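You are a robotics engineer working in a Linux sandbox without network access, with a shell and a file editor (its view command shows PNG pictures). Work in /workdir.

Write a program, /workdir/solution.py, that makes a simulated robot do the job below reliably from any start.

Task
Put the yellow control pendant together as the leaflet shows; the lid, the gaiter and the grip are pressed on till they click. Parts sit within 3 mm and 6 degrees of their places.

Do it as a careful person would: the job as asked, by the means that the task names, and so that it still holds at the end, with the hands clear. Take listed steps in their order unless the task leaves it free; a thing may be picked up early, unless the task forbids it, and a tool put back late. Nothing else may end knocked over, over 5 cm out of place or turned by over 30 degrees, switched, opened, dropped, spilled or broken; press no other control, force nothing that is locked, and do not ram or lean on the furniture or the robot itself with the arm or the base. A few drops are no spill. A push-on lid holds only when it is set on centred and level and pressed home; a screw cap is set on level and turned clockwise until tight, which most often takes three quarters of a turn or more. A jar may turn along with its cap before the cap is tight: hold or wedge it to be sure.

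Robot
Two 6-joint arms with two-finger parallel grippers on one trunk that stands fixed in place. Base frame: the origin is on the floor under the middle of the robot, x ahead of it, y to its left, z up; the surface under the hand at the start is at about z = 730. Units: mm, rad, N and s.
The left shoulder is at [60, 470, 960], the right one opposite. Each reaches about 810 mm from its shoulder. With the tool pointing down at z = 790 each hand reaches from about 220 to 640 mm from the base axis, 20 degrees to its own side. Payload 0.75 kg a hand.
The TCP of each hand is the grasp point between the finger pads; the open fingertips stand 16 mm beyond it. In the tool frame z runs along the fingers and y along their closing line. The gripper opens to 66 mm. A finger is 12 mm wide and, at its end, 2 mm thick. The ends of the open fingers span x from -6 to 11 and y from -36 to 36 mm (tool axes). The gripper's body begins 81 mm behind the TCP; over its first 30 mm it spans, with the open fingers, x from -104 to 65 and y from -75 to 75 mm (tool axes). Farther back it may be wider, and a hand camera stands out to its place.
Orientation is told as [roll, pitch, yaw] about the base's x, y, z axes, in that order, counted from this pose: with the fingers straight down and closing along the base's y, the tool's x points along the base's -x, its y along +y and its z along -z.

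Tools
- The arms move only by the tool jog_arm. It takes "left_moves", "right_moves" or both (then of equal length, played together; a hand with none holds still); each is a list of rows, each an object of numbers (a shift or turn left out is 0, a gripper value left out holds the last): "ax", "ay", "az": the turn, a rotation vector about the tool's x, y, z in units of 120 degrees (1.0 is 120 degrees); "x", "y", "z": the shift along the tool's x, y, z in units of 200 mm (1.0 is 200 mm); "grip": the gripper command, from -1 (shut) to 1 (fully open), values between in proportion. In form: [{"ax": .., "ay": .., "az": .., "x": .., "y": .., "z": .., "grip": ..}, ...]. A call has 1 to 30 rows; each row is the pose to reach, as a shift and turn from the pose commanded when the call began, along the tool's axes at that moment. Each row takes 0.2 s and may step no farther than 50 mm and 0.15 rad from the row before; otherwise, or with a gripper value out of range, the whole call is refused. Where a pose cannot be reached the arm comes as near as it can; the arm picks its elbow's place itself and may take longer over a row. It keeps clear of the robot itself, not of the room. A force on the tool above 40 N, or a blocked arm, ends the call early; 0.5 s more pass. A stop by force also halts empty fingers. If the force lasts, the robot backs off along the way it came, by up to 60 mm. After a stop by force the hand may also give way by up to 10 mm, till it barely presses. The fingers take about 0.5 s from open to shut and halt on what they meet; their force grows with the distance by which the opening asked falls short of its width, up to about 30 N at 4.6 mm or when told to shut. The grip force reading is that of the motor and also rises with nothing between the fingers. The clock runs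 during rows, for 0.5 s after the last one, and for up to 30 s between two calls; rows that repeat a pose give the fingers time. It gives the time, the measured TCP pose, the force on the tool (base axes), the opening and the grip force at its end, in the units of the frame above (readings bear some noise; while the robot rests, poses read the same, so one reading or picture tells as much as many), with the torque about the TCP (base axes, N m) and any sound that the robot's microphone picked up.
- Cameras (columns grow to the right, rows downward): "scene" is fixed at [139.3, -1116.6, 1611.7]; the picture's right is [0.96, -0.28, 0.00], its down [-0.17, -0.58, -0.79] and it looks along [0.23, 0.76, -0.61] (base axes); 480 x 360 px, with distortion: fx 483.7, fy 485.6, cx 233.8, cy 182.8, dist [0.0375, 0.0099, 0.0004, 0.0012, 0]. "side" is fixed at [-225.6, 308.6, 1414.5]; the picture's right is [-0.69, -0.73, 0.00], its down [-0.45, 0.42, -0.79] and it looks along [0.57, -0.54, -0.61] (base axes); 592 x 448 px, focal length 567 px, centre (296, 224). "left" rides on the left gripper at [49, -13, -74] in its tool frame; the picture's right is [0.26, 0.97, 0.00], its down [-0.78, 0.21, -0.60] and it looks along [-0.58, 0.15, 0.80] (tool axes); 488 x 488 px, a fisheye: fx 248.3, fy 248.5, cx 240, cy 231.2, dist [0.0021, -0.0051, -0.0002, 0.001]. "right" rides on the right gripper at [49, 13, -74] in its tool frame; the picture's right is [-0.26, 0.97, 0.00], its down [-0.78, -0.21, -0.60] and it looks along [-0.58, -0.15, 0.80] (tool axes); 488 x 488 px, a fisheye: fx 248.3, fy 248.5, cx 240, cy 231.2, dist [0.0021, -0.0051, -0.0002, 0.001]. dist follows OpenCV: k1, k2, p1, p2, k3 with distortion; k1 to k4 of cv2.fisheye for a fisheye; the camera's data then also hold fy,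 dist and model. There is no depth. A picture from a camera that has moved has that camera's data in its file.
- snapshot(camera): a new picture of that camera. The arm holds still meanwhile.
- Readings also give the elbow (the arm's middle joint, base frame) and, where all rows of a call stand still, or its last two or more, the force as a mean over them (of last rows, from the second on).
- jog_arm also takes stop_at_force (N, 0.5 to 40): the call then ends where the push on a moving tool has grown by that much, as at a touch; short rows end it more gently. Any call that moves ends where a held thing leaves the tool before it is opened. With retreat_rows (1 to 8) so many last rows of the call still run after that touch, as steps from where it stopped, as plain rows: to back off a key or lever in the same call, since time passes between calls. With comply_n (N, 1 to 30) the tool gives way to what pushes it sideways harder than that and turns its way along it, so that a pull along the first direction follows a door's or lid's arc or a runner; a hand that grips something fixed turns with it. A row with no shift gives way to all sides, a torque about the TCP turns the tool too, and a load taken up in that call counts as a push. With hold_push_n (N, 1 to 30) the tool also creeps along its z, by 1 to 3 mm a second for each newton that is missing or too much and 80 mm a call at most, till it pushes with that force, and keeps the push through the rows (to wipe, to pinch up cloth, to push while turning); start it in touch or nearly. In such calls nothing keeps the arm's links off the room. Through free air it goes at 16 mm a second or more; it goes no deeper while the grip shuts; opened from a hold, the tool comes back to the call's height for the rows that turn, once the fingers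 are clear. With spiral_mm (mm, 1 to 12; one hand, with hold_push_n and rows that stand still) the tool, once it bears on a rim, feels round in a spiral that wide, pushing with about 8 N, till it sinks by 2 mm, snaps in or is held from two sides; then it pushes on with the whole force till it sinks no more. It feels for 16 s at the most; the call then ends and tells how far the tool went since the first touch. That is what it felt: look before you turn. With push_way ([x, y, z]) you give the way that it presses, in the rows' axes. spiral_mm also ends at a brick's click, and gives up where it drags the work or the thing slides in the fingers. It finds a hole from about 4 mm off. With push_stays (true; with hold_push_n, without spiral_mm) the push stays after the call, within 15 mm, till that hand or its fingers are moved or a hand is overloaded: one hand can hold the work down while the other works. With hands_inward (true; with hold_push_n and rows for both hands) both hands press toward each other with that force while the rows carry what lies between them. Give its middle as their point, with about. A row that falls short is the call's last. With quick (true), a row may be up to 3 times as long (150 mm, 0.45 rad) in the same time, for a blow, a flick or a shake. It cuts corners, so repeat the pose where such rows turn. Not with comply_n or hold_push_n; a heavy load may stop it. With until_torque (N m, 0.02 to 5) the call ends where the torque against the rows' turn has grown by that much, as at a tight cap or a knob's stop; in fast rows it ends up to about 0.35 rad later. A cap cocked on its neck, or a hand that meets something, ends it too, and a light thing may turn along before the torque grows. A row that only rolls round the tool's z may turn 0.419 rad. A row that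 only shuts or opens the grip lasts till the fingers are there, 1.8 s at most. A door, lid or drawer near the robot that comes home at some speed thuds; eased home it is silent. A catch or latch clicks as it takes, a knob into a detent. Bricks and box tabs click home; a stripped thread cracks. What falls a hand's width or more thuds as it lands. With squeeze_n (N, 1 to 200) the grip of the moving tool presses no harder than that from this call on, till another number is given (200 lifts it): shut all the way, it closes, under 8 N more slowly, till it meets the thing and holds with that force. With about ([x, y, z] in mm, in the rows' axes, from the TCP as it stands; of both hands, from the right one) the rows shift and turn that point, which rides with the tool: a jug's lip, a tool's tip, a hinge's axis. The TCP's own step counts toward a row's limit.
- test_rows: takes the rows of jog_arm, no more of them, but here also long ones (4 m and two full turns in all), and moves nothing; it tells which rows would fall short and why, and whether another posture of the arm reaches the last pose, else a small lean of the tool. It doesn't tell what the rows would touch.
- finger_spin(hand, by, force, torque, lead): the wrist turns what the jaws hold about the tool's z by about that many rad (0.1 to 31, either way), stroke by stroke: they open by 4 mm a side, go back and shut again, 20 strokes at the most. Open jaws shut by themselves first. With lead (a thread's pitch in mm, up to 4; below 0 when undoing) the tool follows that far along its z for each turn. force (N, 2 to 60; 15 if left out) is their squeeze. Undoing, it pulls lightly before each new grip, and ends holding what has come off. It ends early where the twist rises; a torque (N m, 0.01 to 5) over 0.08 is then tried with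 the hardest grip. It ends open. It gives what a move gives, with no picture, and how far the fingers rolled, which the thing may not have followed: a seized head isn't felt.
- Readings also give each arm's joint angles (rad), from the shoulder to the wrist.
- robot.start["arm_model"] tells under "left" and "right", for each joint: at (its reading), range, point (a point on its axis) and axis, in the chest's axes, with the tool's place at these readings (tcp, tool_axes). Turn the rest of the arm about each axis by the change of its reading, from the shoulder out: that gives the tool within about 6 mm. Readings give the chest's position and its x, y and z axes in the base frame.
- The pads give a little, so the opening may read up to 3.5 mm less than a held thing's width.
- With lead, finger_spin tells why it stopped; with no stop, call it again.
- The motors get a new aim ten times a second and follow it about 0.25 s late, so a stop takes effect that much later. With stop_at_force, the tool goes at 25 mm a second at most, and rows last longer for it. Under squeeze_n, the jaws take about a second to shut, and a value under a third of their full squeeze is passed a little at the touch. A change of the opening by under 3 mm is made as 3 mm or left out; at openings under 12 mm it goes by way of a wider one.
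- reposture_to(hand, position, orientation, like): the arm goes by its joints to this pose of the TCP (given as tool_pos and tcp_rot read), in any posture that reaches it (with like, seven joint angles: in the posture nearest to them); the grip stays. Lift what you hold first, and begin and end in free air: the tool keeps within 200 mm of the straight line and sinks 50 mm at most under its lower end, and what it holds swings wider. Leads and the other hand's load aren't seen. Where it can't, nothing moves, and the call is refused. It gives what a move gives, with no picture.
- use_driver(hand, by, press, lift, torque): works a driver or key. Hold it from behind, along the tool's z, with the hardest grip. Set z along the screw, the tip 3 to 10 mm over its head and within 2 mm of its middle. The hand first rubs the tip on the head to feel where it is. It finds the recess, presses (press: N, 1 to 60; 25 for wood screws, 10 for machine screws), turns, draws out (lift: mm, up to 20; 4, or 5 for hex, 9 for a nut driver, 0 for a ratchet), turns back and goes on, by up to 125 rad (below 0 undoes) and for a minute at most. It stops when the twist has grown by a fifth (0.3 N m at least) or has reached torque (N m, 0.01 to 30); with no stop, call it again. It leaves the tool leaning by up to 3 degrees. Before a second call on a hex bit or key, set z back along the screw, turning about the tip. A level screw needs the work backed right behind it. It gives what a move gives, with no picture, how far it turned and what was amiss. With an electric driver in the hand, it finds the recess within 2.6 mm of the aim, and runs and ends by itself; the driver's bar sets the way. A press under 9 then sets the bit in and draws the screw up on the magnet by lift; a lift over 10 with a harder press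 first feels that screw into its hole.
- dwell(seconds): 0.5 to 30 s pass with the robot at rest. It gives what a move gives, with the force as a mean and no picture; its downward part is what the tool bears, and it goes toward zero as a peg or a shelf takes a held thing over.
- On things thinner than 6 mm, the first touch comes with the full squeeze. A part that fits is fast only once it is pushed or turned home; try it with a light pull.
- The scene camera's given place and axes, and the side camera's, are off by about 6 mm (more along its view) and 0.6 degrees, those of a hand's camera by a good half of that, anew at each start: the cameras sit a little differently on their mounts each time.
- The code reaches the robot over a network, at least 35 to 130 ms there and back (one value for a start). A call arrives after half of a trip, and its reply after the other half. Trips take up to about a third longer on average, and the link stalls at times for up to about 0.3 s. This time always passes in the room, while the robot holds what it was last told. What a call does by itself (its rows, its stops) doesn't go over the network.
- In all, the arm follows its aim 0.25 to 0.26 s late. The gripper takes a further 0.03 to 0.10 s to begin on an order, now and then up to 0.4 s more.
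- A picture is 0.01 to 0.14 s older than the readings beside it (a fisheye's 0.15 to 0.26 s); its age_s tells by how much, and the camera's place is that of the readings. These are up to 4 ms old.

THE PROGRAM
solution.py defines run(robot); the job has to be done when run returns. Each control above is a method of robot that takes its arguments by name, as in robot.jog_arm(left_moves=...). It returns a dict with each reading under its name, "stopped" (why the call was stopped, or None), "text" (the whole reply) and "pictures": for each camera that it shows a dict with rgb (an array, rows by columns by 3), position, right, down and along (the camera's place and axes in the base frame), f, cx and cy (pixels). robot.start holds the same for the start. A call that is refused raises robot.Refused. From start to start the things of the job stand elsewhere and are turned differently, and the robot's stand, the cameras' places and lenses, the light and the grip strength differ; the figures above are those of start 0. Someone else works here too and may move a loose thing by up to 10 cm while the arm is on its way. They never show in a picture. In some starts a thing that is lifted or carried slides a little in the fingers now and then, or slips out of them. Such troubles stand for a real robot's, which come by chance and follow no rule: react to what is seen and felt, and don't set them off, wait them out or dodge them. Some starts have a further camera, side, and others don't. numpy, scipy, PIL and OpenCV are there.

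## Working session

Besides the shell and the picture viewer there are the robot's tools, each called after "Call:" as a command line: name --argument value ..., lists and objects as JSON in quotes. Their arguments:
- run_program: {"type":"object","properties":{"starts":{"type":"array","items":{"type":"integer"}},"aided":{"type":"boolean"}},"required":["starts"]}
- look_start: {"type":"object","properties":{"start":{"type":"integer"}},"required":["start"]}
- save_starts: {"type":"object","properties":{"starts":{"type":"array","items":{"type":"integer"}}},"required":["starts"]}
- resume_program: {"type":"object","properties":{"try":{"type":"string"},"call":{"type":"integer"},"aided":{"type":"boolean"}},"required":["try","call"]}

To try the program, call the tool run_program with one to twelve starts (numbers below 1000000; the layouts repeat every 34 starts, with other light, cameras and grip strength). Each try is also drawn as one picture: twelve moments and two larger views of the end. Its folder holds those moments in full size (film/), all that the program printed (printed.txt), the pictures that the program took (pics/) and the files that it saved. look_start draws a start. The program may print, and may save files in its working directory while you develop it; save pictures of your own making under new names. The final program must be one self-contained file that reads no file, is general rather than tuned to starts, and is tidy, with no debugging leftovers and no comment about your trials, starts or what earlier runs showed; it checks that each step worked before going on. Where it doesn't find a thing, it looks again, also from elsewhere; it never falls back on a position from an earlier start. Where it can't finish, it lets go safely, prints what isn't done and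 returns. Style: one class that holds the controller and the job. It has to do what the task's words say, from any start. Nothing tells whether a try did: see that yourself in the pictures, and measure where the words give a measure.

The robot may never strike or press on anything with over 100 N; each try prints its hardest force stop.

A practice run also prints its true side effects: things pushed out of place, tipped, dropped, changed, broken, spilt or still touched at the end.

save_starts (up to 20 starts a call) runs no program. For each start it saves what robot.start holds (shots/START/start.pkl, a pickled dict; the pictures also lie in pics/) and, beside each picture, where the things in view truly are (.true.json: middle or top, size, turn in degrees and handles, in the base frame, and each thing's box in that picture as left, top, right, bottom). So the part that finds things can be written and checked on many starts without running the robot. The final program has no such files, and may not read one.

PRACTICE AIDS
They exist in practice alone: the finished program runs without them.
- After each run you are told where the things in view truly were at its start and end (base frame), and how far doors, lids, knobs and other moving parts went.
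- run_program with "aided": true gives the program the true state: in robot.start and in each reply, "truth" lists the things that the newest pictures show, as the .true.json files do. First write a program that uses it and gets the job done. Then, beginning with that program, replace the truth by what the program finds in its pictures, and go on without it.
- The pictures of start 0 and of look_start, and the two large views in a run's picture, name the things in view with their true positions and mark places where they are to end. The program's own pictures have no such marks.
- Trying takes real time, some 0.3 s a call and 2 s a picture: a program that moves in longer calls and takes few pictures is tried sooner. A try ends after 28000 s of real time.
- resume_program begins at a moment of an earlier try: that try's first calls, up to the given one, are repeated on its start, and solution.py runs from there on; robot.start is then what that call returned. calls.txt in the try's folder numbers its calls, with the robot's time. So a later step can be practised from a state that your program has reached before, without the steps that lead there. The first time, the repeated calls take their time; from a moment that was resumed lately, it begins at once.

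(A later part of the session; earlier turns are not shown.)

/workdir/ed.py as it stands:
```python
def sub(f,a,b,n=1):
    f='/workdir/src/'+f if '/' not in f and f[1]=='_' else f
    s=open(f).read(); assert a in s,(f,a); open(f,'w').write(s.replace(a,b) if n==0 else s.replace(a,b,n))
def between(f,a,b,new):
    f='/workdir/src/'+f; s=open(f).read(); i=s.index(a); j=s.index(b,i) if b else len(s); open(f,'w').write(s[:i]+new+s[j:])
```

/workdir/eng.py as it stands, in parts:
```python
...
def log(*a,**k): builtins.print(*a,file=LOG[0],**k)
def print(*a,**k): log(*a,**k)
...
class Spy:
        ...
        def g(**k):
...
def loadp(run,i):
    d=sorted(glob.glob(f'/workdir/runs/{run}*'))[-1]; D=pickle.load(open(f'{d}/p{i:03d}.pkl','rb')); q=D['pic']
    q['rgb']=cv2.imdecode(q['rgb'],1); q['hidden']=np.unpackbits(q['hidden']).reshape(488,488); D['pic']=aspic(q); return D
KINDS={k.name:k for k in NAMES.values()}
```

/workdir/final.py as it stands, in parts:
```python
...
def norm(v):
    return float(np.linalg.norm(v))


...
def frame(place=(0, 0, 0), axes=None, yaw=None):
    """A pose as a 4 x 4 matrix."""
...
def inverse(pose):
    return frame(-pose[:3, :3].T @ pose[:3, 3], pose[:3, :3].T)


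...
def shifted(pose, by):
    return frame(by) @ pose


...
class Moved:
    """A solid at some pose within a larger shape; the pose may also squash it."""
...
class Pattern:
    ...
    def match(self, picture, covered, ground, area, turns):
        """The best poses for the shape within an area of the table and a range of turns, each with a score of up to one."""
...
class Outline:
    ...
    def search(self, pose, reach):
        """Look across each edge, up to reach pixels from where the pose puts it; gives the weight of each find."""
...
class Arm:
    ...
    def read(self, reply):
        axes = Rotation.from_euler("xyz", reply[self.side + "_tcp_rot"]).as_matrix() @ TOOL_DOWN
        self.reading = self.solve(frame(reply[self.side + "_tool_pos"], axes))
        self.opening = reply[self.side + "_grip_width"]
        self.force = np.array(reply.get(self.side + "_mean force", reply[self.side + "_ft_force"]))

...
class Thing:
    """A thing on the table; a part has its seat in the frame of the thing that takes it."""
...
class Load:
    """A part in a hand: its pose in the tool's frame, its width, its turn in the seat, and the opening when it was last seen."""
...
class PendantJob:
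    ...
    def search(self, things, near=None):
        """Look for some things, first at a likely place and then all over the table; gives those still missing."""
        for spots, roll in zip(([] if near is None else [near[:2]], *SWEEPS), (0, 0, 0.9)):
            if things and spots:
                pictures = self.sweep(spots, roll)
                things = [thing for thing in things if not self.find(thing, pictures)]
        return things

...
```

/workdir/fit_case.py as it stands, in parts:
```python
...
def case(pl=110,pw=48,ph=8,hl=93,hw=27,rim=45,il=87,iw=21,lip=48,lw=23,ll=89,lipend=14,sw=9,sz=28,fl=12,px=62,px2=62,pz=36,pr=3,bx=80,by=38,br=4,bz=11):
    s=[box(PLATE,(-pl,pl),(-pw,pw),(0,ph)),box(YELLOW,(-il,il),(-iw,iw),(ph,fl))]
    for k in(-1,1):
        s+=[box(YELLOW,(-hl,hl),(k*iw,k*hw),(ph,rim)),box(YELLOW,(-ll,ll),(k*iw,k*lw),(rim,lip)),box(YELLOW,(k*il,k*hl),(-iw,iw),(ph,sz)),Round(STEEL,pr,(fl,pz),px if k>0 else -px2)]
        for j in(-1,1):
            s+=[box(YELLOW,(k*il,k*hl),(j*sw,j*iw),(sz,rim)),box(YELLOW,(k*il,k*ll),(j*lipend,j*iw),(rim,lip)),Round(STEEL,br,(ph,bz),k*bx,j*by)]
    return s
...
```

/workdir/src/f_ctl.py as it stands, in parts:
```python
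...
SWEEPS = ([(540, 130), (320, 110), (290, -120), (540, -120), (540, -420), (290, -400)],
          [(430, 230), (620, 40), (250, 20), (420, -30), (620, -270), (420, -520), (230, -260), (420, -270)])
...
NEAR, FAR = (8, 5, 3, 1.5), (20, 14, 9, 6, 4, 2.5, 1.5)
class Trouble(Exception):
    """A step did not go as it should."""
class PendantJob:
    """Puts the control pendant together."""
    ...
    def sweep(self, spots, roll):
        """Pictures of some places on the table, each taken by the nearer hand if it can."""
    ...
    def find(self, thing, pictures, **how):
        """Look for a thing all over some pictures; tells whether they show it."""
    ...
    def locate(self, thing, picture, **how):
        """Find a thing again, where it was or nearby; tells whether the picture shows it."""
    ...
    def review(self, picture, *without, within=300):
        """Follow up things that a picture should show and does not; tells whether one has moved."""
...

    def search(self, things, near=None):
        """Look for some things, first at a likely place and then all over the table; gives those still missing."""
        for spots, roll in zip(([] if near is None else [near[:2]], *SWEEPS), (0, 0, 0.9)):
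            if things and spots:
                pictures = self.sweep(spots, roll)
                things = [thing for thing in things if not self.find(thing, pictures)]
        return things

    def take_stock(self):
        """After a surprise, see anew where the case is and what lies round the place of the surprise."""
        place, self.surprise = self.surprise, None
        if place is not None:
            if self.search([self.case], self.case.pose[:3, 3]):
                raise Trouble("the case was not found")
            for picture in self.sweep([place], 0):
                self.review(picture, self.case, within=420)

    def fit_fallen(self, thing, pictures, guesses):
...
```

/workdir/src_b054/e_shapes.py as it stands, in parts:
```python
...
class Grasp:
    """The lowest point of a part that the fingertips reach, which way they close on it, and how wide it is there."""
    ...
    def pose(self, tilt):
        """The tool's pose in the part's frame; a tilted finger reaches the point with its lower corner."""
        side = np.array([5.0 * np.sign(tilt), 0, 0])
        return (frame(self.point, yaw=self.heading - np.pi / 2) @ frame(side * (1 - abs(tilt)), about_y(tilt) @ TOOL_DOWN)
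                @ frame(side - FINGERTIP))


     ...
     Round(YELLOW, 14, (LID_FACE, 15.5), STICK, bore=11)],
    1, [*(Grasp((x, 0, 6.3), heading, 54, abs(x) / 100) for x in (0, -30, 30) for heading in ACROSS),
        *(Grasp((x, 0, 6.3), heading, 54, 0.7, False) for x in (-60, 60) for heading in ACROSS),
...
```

```bash
cd /workdir && cat slides.py; python slides.py '0[45]' 2>&1 | grep -v "^049" | cut -c1-130 | tail -70; grep -n "FINGERTIP\|LID_FACE" src/*.py | head -12; sed -n '/^def case_shape/,/^@dataclass/p' src/e_shapes.py | head -30
```

```text
# true in-hand shifts between pictures of one hold (tool frame), from truth and the tool's pose
import sys
from eng import *
for run in sorted(glob.glob('runs/'+sys.argv[1]+'*')):
    run=os.path.basename(run); last=None
    for f in sorted(glob.glob(f'runs/{run}/p[0-9]*.pkl')):
        D=pickle.load(open(f,'rb'))
        if not D['load']: last=None; continue
        k=KINDS[D['load'][0]]; C=[p for n,p in D['things'] if n=='case'][0]
        TC=tpose(thing(D['truth'],'pendant case')); ts=[t for t in D['truth'] if NAMES[t['name']] is k]
        if abs(wrap(heading(TC)-heading(C)))>1: continue
        tool=TC@inverse(C)@D['tool']; t=min(ts,key=lambda t:norm(tool[:3,3]-t['centre']))
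        rel=apply(inverse(tool),t['centre']); yaw=wrap(t['yaw']-np.degrees(heading(tool)),360)
        if last is not None and (norm(rel-last[0])>3.5 or abs(t['tilt']-last[1])>4): print(run,f[-7:-4],D['side'],k.name,(rel-last[0]).round(1),'tilt',last[1],t['tilt'],'yaw %.0f'%wrap(yaw-last[2],360),'z %.0f'%t['centre'][2],last[3],D['opening'])
        last=rel,t['tilt'],yaw,D['opening']
055_start314 057 right damper ring [0.9 4.2 0.2] tilt 0 2 yaw 1 z 794 14.5 14.5
055_start314 073 left joystick board [ 1.6  9.1 -2.3] tilt 7 0 yaw 1 z 787 20.9 20.9
055_start314 076 right joystick board [-4.6  0.8  7.4] tilt 0 4 yaw -0 z 943 20.9 20.9
055_start314 078 right joystick board [ 3.  -2.1  1.3] tilt 3 5 yaw -0 z 782 20.9 20.9
055_start314 093 right keypad [-3.   4.1 -0.9] tilt 0 0 yaw 0 z 917 14.5 14.5
055_start314 095 right keypad [2.2 3.1 0.4] tilt 0 1 yaw 0 z 769 14.5 14.5
055_start314 102 right keypad [-2.2 -4.   0.8] tilt 0 1 yaw 2 z 854 14.5 14.5
055_start314 111 left gasket [ 4.5 -4.2 -1.2] tilt 1 2 yaw 0 z 755 25.8 25.8
055_start314 134 right lid [-0.6  5.2  1.1] tilt 0 19 yaw 0 z 907 53.1 53.1
055_start314 138 right lid [-1.2  3.4  2.4] tilt 19 22 yaw 0 z 905 53.1 52.9
055_start314 139 right lid [-6.6 -0.3  0.8] tilt 22 22 yaw -0 z 904 52.9 52.9
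055_start314 140 right lid [ 0.6 -4.6 -2.5] tilt 22 23 yaw -1 z 909 52.9 52.9
055_start314 141 right lid [8.3 5.  3.9] tilt 23 25 yaw 1 z 902 52.9 52.9
055_start314 142 right lid [-2.8 -7.9  1.2] tilt 25 6 yaw -1 z 755 52.9 52.9
055_start314 149 right lid [-1.   4.   0.3] tilt 1 1 yaw -1 z 846 53.4 53.4
055_start314 150 right lid [ 1.8  5.  -1.6] tilt 1 1 yaw 0 z 792 53.4 53.4
055_start314 156 right lid [-1.2  1.3 -1.5] tilt 36 0 yaw -5 z 853 53.4 53.4
055_start314 229 right lid [ 2.7 -3.4  0. ] tilt 35 0 yaw 0 z 761 26.0 26.0
055_start314 232 right lid [ 1.4  4.6 -0.4] tilt 1 0 yaw 1 z 848 53.4 53.4
055_start314 242 right gaiter [-6.4 -1.7  1.6] tilt 1 0 yaw 0 z 906 13.1 13.1
055_start314 243 right gaiter [ 0.3 -3.6 -1.7] tilt 0 1 yaw -1 z 904 13.1 13.1
055_start314 244 right gaiter [8.2 6.5 1.3] tilt 1 0 yaw 1 z 907 13.1 13.1
055_start314 245 right gaiter [ -6.8 -10.6   1.2] tilt 0 0 yaw 0 z 771 13.1 13.1
055_start314 253 right gaiter [-1.3 12.7 -1.1] tilt 0 1 yaw -1 z 863 12.4 12.4
055_start314 254 right gaiter [ 1.7 -3.4 -1.2] tilt 1 0 yaw -0 z 855 12.4 12.4
055_start314 259 right collar [ 3.3  3.1 -1. ] tilt 0 1 yaw -0 z 918 49.9 49.9
055_start314 261 right collar [-3.3 -3.8  1.2] tilt 0 0 yaw -5 z 756 49.9 49.0
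055_start314 268 right collar [ 3.3  4.  -1.1] tilt 0 1 yaw -0 z 848 48.8 48.8
055_start314 274 right grip [ 2.   7.1 -2.1] tilt 0 0 yaw -0 z 924 21.6 23.7
055_start314 278 right grip [-1.8  3.6  0. ] tilt 0 1 yaw 2 z 924 23.7 23.5
055_start314 279 right grip [-7.3 -0.6 -1.3] tilt 1 1 yaw 0 z 927 23.5 23.5
055_start314 280 right grip [ 1.2 -5.4 -0.4] tilt 1 1 yaw 0 z 926 23.5 23.5
055_start314 281 right grip [9.1 5.5 3.7] tilt 1 1 yaw -0 z 928 23.5 23.5
055_start314 282 right grip [ -6.6 -10.4   1.4] tilt 1 1 yaw 0 z 768 23.5 23.5
055_start314 289 right grip [-1.6  9.2 -0.5] tilt 0 1 yaw 0 z 860 21.4 21.4
055_start315 076 right joystick board [-1.  -0.8  5.8] tilt 1 2 yaw -1 z 784 21.0 21.0
055_start315 109 left gasket [ 2.8 -3.3 -2.6] tilt 1 0 yaw 1 z 759 25.5 25.5
055_start315 132 right lid [-1.8 -2.8  2.4] tilt 0 10 yaw -0 z 915 53.4 53.4
055_start315 136 right lid [-0.5  0.5  0.1] tilt 10 5 yaw 0 z 913 53.4 53.4
055_start315 137 right lid [-1.6 -1.3 -0.4] tilt 5 10 yaw -1 z 919 53.4 53.4
055_start315 154 right lid [0.5 0.5 0.1] tilt 170 180 yaw 0 z 854 53.4 53.4
055_start315 171 right lid [-0.   0.5  4.1] tilt 180 180 yaw -0 z 851 53.4 53.4
055_start316 023 right slot grommet [ 0.2 -1.1 -1.4] tilt 0 19 yaw -0 z 923 13.5 13.5
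055_start316 025 right slot grommet [1.5 1.3 2.1] tilt 20 0 yaw 0 z 762 13.5 13.5
055_start316 046 right damper ring [-1.7  1.4 -1.4] tilt 0 9 yaw 0 z 925 13.7 13.7
055_start316 048 right damper ring [1.6 0.1 0.5] tilt 10 5 yaw -1 z 755 13.7 13.7
055_start316 073 left joystick board [ 1.2 -1.8 -0.4] tilt 7 0 yaw 1 z 787 21.0 21.0
055_start316 112 left gasket [ 3.2  1.  -3.2] tilt 1 1 yaw 1 z 758 2.9 2.9
055_start316 115 right gasket [ 0.4  0.7 -1.5] tilt 0 10 yaw -0 z 920 25.5 25.5
055_start316 117 right gasket [0.3 0.5 0.7] tilt 10 0 yaw 0 z 756 25.5 25.5
055_start316 140 right lid [-5.1 -0.9  0. ] tilt 1 0 yaw -0 z 922 53.5 53.5
055_start316 147 right lid [-0.8 -4.7  3.5] tilt 0 0 yaw -0 z 919 53.5 53.5
055_start316 148 right lid [ 1.5  6.2 -0.8] tilt 0 1 yaw 0 z 762 53.5 53.5
055_start316 155 right lid [ 3.2 -5.7  0.9] tilt 1 0 yaw 1 z 845 53.5 53.5
055_start316 156 right lid [-2.9  2.7 -1.8] tilt 0 0 yaw -0 z 791 53.5 53.5
055_start316 203 right grip [-4.1  0.6  0.3] tilt 1 1 yaw -0 z 926 21.8 21.8
055_start359 039 right slot grommet [2.2 2.3 2. ] tilt 0 2 yaw -0 z 761 22.8 22.8
055_start359 051 right damper ring [-0.1 -0.5 -0.3] tilt 1 10 yaw -0 z 926 14.5 14.5
055_start359 053 right damper ring [ 0.   1.1 -1.2] tilt 9 1 yaw -1 z 763 14.5 14.5
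055_start359 080 right joystick board [-0.1  0.1  3.9] tilt 0 12 yaw 0 z 946 21.0 21.0
055_start359 082 right joystick board [-1.6  0.5 -0.9] tilt 11 1 yaw 1 z 788 21.0 21.0
055_start359 116 left gasket [-2.9  3.4  0.5] tilt 1 1 yaw -0 z 757 26.0 26.0
055_start359 157 right lid [ 1.3 -0.8 -0.8] tilt 0 11 yaw -0 z 911 53.5 53.5
055_start359 158 right lid [-0.2  0.  -0.3] tilt 11 0 yaw 0 z 918 53.5 53.5
055_start359 162 right lid [-4.2 -1.1 -0.2] tilt 0 0 yaw -0 z 762 53.5 53.5
055_start359 175 right lid [-0.3 -0.2 -0.4] tilt 7 1 yaw 2 z 848 53.5 53.5
055_start359 201 right collar [ 1.7  2.2 -1.4] tilt 0 19 yaw 2 z 924 48.8 48.8
055_start359 203 right collar [-0.2  1.6 -1.4] tilt 19 1 yaw -1 z 760 48.8 48.8
055_start359 216 right grip [ 0.3 -0.3 -1.2] tilt 1 10 yaw 1 z 930 22.5 22.5
055_start359 218 right grip [-0.7  0.7 -1.5] tilt 10 0 yaw -0 z 772 22.5 22.5
src/e_shapes.py:6:FINGERTIP = np.array([2.0, 0.0, 15.5])
src/e_shapes.py:66:POST, KEYS, STICK, LID_FACE = 62.0, -25.0, 36.0, 11.0
src/e_shapes.py:72:SKEWS = [frame(FINGERTIP, turn([x, 0, z])) @ frame(-FINGERTIP) for x in (0, 0.1, -0.1, 0.2, -0.2) for z in (0, 0.1, -0.1, 0.2, -0.2)]
src/e_shapes.py:92:                @ frame(side - FINGERTIP))
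src/e_shapes.py:163:            tool = frame(middle, axes) @ frame(depth * UP - FINGERTIP)
src/e_shapes.py:212:    [box(YELLOW, (-93, 93), (-27, 27), (6.8, LID_FACE), [(KEYS - 12, 0, 9.5), (KEYS + 12, 0, 9.5), (STICK, 0, 11)]),
src/e_shapes.py:213:     Round(YELLOW, 14, (LID_FACE, 15.5), STICK, bore=11)],
src/f_ctl.py:410:            moved += [arm.pose @ frame(FINGERTIP, about_y(angle)) @ frame(-FINGERTIP) @ load.pose for angle in SWINGS]
src/f_ctl.py:416:            pose, agreement, _ = fit_shape(picture, solids, guess, information_in(load.pose, spread, FINGERTIP), self.scene(), reaches)
src/h_job.py:258:        rise = LID_FACE - apply(inverse(arm.load.pose), finger_points(round(arm.opening)))[:, 2].min()
def case_shape():
    solids = [box(PLATE, (-110, 110), (-48, 48), (0.8, 11.8)), box(YELLOW, (-87.2, 87.2), (-21.3, 21.3), (11.8, 16))]
    for k in (-1, 1):
        solids += [box(YELLOW, (-93.1, 93.1), (k * 21.3, k * 27.1), (11.8, 44)),
                   box(YELLOW, (-88.6, 88.6), (k * 21.3, k * 23), (44, 47.4)),
                   box(YELLOW, (k * 87.2, k * 93.1), (-21.3, 21.3), (11.8, 26)),
                   Round(MIRROR, 3, (16, 41.4), k * POST), Round(STEEL, 2.1, (41.4, 42.4), k * POST)]
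        for j in (-1, 1):
            solids += [box(YELLOW, (k * 87.2, k * 93.1), (j * 8.45, j * 21.3), (26, 44)),
                       box(YELLOW, (k * 87.2, k * 88.6), (j * 13.2, j * 21.3), (44, 47.4))]
    return solids


def leaflet_shape():
    """A pale wedge with the yellow drawings of the steps on its face."""
    drawings = [(-153, 197), (-51, 193), (51, 197), (153, 190), (-165, 103), (-52, 110), (50, 125), (140, 105),
                (-165, 28), (-88, 20), (50, 48), (150, 43)]
    return [Hull(TABLE, [(x, y, z) for x in (-210, 210) for y, z in ((-96, 0), (96, 0), (57, 265))]),
            *(Hull(YELLOW, [(x + i, 0.577 * (z + j) - 96 - k, z + j) for i in (-25, 25) for j in (-8, 8) for k in (0, 1)])
              for x, z in drawings)]


# A place on the table that both hands reach.
RELAY = (300, -30)
POST, KEYS, STICK, LID_FACE = 62.0, -25.0, 36.0, 11.0
LABEL = np.array([(x, -27.1, z) for x in np.linspace(-27, 27, 10) for z in (25, 29, 33)])
TILTS = tuple(np.radians([sign * angle for angle in (0, 10, 19, 26, 31, 36, 41, 47) for sign in (1, -1)][1:]))
# Further tilts, for a part that leans away from the hand.
STEEP = tuple(np.radians([sign * angle for angle in (55, 62, 69) for sign in (1, -1)]))
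# Small turns of the hand about its fingertips, which a part follows as the fingers shut.
```

```bash
cd /workdir && (python slides.py '03[3589]'; python slides.py '04[07]'; python slides.py '05') > o0.txt 2>&1; python - <<'EOF'
import re,collections
d=collections.defaultdict(list)
for l in open('/workdir/o0.txt'):
    m=re.match(r'(\S+) (\d+) (\w+) ([a-z ]+) \[(.*?)\] tilt (\d+) (\d+) yaw (\S+) z (\d+) (\S+) (\S+)',l)
    if not m: continue
    v=[float(x) for x in m[5].split()]
    if v[2]>3.2 and abs(v[1])<3 and int(m[9])<900+60*(m[1][:3]=='055') and abs(int(m[6])-int(m[7]))<15: d[m[4]].append((round(v[2],1),round(v[0]),m[1][9:]))
for k,v in d.items(): print(k,len(v),' '.join('%s/%s@%s'%x for x in sorted(v)))
EOF
```

```text
keypad 1 4.8/3@112
lid 8 3.4/-2@114 3.5/-1@250 3.7/-2@250 3.8/-2@218 4.1/0@315 4.7/0@257 5.0/-1@325 6.0/-2@216
damper ring 2 3.4/-3@313 3.8/0@122
gasket 3 5.2/2@129 5.7/-2@252 5.8/-1@221
joystick board 10 3.9/0@359 4.2/0@153 4.9/-1@257 5.4/-1@158 5.4/0@255 5.8/-1@315 6.9/0@302 7.2/-6@218 7.3/1@158 7.4/-5@314
slot grommet 2 3.4/2@255 4.3/1@308
grip 1 3.6/0@311
```

```bash
cd /workdir && python - <<'EOF'
import re,glob
for f in sorted(glob.glob('runs/05[345]*/log.txt')):
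    s=open(f).read()
    m=re.search(r'===== 7 lid(.*?)(===== 8|\Z)',s,re.S)
    if not m: continue
    L=m[1].splitlines(); out=[]; w=0; last=None; cl=None; first=None
    for l in L:
        if '] closed' in l: cl=re.findall(r'\[([^\]]*)\]',l)[1].split()[2]; w=0; first=None
        if '] wiggle' in l:
            w+=1
            if first is None: first=last
        if re.search(r'\] (step|wiggle)',l): last=re.findall(r'\[([^\]]*)\]',l)[1].split()[2]
        if '] touch' in l and last: out.append('cl %s h %s w %d%s'%(cl,last,w,' from '+first if first else '')); last=None
        if '] press' in l: p=l.split()[2]
        if '] eased' in l: out.append('F'+p)
    print(f[5:17],' '.join(out)[:150])
EOF
```

```text
053_start272 cl -1.14 h 2.21 w 0 F12
053_start278 cl -0.4 h 3.15 w 0 F20
053_start287 
053_start288 cl -1.32 h 3.18 w 0 F12
053_start289 cl -1.21 h 3.5 w 0 F12
053_start296 cl 0.95 h 1.92 w 0 F12
053_start299 cl -0.07 h 2.64 w 0 F12
053_start302 cl -0.22 h 1.07 w 0 F12
054_start306 cl -0.93 h 2.22 w 0 F12
054_start307 cl -0.17 h 2.2 w 0 F20
054_start308 cl -1.75 h -0.14 w 0 F20
054_start309 cl -0.07 h 1.5 w 0 F12
054_start310 cl -1.2 h 0.06 w 0 F12
054_start312 cl -0.85 h 2.56 w 0 F12
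054_start321 cl -1.47 h 1.99 w 0 F12
054_start325 cl -1.27 h 2.37 w 1 from 5.03 F12
054_start334 cl -1.22 h 1.21 w 0 F20
054_start355 cl -0.4 h 1.04 w 1 from 5.12 F12
054_start368 cl -0.36 h 2.83 w 1 from 4.06 F20
055_start311 cl -1.35 h 2.29 w 0 F12
055_start313 cl -0.47 h 3.75 w 1 from 6.46 F20
055_start314 cl -0.72 h 1.6 w 0 F20
055_start315 cl -0.6 h 0.87 w 0 F50 cl -1.26 h 1.7 w 0 F50 cl -1.38 h 2.23 w 0 F50 cl -0.78 h 0.8 w 0 F35
055_start316 cl 0.48 h 2.62 w 0 F20
055_start359 cl 0.05 h 3.45 w 0 F20
```

```bash
cd /workdir && cat > e2.py <<'EOF'
from ed import *
sub('f_ctl.py','''            if self.search([self.case], self.case.pose[:3, 3]):
                raise Trouble("the case was not found")
            for picture in self.sweep([place], 0):
                self.review(picture, self.case, within=420)
''','''            pictures = self.sweep([self.case.pose[:2, 3], place], 0)
            if not any(self.locate(self.case, picture) for picture in pictures) and self.search([self.case]):
                raise Trouble("the case was not found")
            for picture in pictures:
                self.review(picture, self.case, within=420)
''')
sub('e_shapes.py','Grasp((x, 0, 6.3), heading, 54','Grasp((x, 0, 4.3), heading, 54',0)
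EOF
python e2.py; grep -n "self.search(" src/*.py; cat t53.py; sed -n '/^def loadp/,$p' eng.py
```

```text
src/f_ctl.py:361:            if not any(self.locate(self.case, picture) for picture in pictures) and self.search([self.case]):
src/f_ctl.py:519:        self.search([thing for thing in self.things if thing is not self.case])
from t52 import *
def job(D):
    J=PendantJob.__new__(PendantJob); sc=scene_of(D); J.scene=lambda *a:sc; return J
class Arm2: pass
def replay(D,load):
    a=Arm2(); a.load=load; a.pose=D['tool']; a.opening=D['opening']; return job(D).see_load(a,D['pic'])
if sys.argv[1]=='lid':
  for run,i,w in (('051_start253',105,54),('040_start158',94,28),('047_start221',125,54),('047_start221',137,54),('049_start239',135,54),('051_start260',85,54)):
    D=loadp(run,i); load=Load(Thing(LID),D['load'][1],w,frame(),D['opening']); t=[u for u in D['truth'] if u['name']=='pendant lid'][0]
    ok=replay(D,load); print(run,i,ok,'tilt',np.degrees(lean(D['tool']@load.pose)).round(),t['tilt'],D['opening'])
else:
  R=[]; PendantJob.note=lambda *a:None
  for n,(run,pics) in enumerate(seqs('keypad')):
    Ds=[loadp(run,i) for i in pics[:3]]; load=Load(Thing(KEYPAD),Ds[0]['load'][1],16,frame())
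    for D in Ds: replay(D,load)
    e=errs(D,D['tool']@load.pose,'keypad'); R.append(e)
    if abs(e[0])>1.8: print(run,pics[:3],np.round(e,1))
  print(len(R),np.sqrt(np.mean(np.square(R),0)))
def loadp(run,i):
    d=sorted(glob.glob(f'/workdir/runs/{run}*'))[-1]; D=pickle.load(open(f'{d}/p{i:03d}.pkl','rb')); q=D['pic']
    q['rgb']=cv2.imdecode(q['rgb'],1); q['hidden']=np.unpackbits(q['hidden']).reshape(488,488); D['pic']=aspic(q); return D
KINDS={k.name:k for k in NAMES.values()}
```

```bash
cd /workdir && cat > e2.py <<'EOF'
from ed import *
between('f_ctl.py','    def search(self, things, near=None):','    def take_stock','''    def search(self, things):
        """Look for some things all over the table, twice if need be; gives those still missing."""
        for spots, roll in zip(SWEEPS, (0, 0.9)):
            if things:
                pictures = self.sweep(spots, roll)
                things = [thing for thing in things if not self.find(thing, pictures)]
        return things

''')
EOF
python e2.py; cat > t54.py <<'EOF'
from eng import *
PendantJob.note=lambda *a:None
rng=np.random.default_rng(1)
class A: pass
for run in sys.argv[1:]:
    s=open(glob.glob(f'runs/{run}*/log.txt')[0]).read()
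    for m in re.finditer(r'TROUBLE test drop (\d+).*?pic (\d+)',s,re.S):
        D=loadp(run,int(m[2])); J=PendantJob.__new__(PendantJob)
        J.things=[]; 
        for n,p in D['things']:
            t=Thing(KINDS[n]); t.pose=p; J.things.append(t)
            if n=='case': J.case=t
            if t.kind is LEAFLET: J.leaflet=t
        C=J.case.pose
        J.case.solids=list(CASE.solids)+[Moved(so,inverse(C)@g) for n,g in D['placed'] for so in KINDS[n].solids]
        a=A(); a.pose=D['tool']; a.load=D['load'] and Load(Thing(KINDS[D['load'][0]]),D['load'][1],20,frame()); J.arms=[a]
        out=[]
        for d in (0,25,60,100):
            an=rng.uniform(0,6.28); J.case.pose=shifted(C@frame(yaw=rng.uniform(-.2,.2)*(d>0)),[d*np.cos(an),d*np.sin(an),0])
            ok=J.locate(J.case,D['pic']); g=gap(C,J.case.pose); out.append('%s %.0f/%.0f'%('ok' if ok else '--',norm(g[:3]),np.degrees(g[5])))
        print(run,m[1],D['side'],' | '.join(out),flush=True)
EOF
(python t54.py 055_start311 055_start313 > o0.txt 2>&1 &  python t54.py 055_start316 055_start314 > o1.txt 2>&1; wait; cat o0.txt o1.txt)
```

```text
Traceback (most recent call last):
  File "/workdir/t54.py", line 5, in <module>
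    for run in sys.argv[1:]:
               ^^^
NameError: name 'sys' is not defined. Did you forget to import 'sys'?
Traceback (most recent call last):
  File "/workdir/t54.py", line 5, in <module>
    for run in sys.argv[1:]:
               ^^^
NameError: name 'sys' is not defined. Did you forget to import 'sys'?
```

```bash
cd /workdir && sed -i '1i import sys' t54.py && (python t54.py 055_start311 055_start313 > o0.txt 2>&1 &  python t54.py 055_start316 055_start314 > o1.txt 2>&1; wait; cat o0.txt o1.txt)
```

```text
055_start311 0 right ok 0/0 | ok 0/0 | ok 0/0 | ok 0/0
055_start311 2 right ok 1/0 | ok 1/0 | ok 1/0 | ok 1/0
055_start311 4 right ok 1/0 | ok 1/0 | ok 1/0 | ok 1/0
055_start311 5 right ok 1/0 | ok 1/0 | ok 10/0 | ok 1/0
055_start311 6 right ok 1/0 | ok 1/0 | ok 1/0 | ok 1/0
055_start311 7 right ok 0/0 | -- 25/-5 | -- 60/0 | -- 100/6
055_start311 8 right ok 0/0 | ok 0/0 | ok 0/0 | ok 0/0
055_start311 9 right ok 1/-0 | ok 1/-0 | ok 1/-0 | ok 1/-0
055_start311 10 right ok 1/-0 | ok 1/-0 | ok 1/-0 | -- 100/-0
055_start313 0 right ok 1/-0 | ok 18/-0 | ok 18/-0 | ok 21/-0
055_start313 2 right ok 2/0 | ok 6/-0 | ok 2/0 | ok 2/0
055_start313 4 right ok 1/-0 | ok 2/-0 | ok 2/-0 | ok 2/-0
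055_start313 5 right ok 0/0 | ok 1/0 | ok 1/0 | ok 1/0
055_start313 6 right ok 1/-0 | ok 0/-0 | ok 1/-0 | ok 1/-0
055_start313 7 right ok 1/-0 | -- 25/-9 | -- 60/-2 | -- 100/-1
055_start313 8 right ok 1/-0 | ok 1/-0 | ok 0/-0 | ok 1/-0
055_start313 9 right ok 2/-0 | ok 2/-0 | ok 2/-0 | ok 2/-0
055_start313 10 right ok 1/-0 | ok 1/-0 | ok 1/-0 | ok 1/-0
055_start316 0 right ok 0/0 | ok 0/0 | ok 0/0 | ok 0/0
055_start316 2 right ok 1/-0 | ok 1/-0 | ok 1/-0 | ok 1/-0
055_start316 4 right ok 1/0 | ok 1/0 | ok 1/0 | ok 1/0
055_start316 5 right ok 1/0 | ok 1/0 | ok 1/0 | ok 1/0
055_start316 6 right ok 1/0 | ok 1/0 | ok 1/0 | ok 1/0
055_start316 7 right ok 1/-0 | ok 1/0 | -- 60/0 | -- 100/6
055_start316 8 right ok 1/0 | ok 1/0 | ok 1/0 | ok 1/0
055_start316 9 right ok 1/0 | ok 1/-0 | ok 1/-0 | ok 1/-0
055_start316 10 right ok 1/-0 | -- 25/3 | -- 60/11 | -- 100/-0
055_start314 0 right ok 1/0 | ok 1/0 | ok 1/0 | ok 1/0
055_start314 2 right ok 2/-0 | ok 3/-0 | ok 3/-0 | ok 3/-0
055_start314 4 right ok 1/-0 | ok 1/-0 | ok 1/-0 | ok 1/-0
055_start314 5 right ok 1/-0 | ok 1/-0 | ok 1/-0 | ok 1/-0
055_start314 6 right ok 1/0 | ok 1/0 | ok 1/0 | ok 1/0
055_start314 7 right ok 1/-0 | ok 1/-0 | ok 1/-0 | ok 1/-0
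055_start314 8 right ok 0/0 | ok 0/0 | ok 0/0 | ok 0/0
055_start314 9 right ok 1/0 | ok 1/-0 | ok 1/-0 | ok 1/-0
055_start314 10 right ok 1/-0 | ok 1/-0 | ok 1/-0 | ok 1/-0
```

```bash
cd /workdir && sed -i "s/ok=J.locate(J.case,D\['pic'\])/ok=J.locate(J.case,D['pic'],reaches=FAR)/" t54.py && (python t54.py 055_start311 055_start313 > o0.txt 2>&1 &  python t54.py 055_start316 055_start315 > o1.txt 2>&1; wait; cat o0.txt o1.txt | grep -E -- "--|ok [0-9][0-9]|ok [3-9]")
```

```text
055_start311 7 right ok 0/-0 | ok 0/0 | -- 60/0 | -- 100/6
055_start311 10 right ok 1/-0 | ok 1/-0 | ok 1/-0 | -- 100/-0
055_start313 0 right ok 1/-0 | ok 1/-0 | ok 18/-0 | ok 18/-0
055_start313 7 right ok 1/-0 | -- 25/-9 | -- 60/-2 | -- 100/-1
055_start316 7 right ok 1/-0 | ok 1/0 | -- 60/0 | ok 1/0
055_start315 6 right ok 2/0 | ok 3/0 | ok 3/0 | ok 3/0
```

```bash
cd /workdir && python - <<'EOF'
from ed import *
sub('f_ctl.py','if not any(self.locate(self.case, picture) for picture in pictures) and','if not any(self.locate(self.case, picture, reaches=FAR) for picture in pictures) and')
EOF
cp dev_solution.py solution.py; python build.py
```

```text
unused arg outer_edges eye
2045 lines; >130: 20 >140: []
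```

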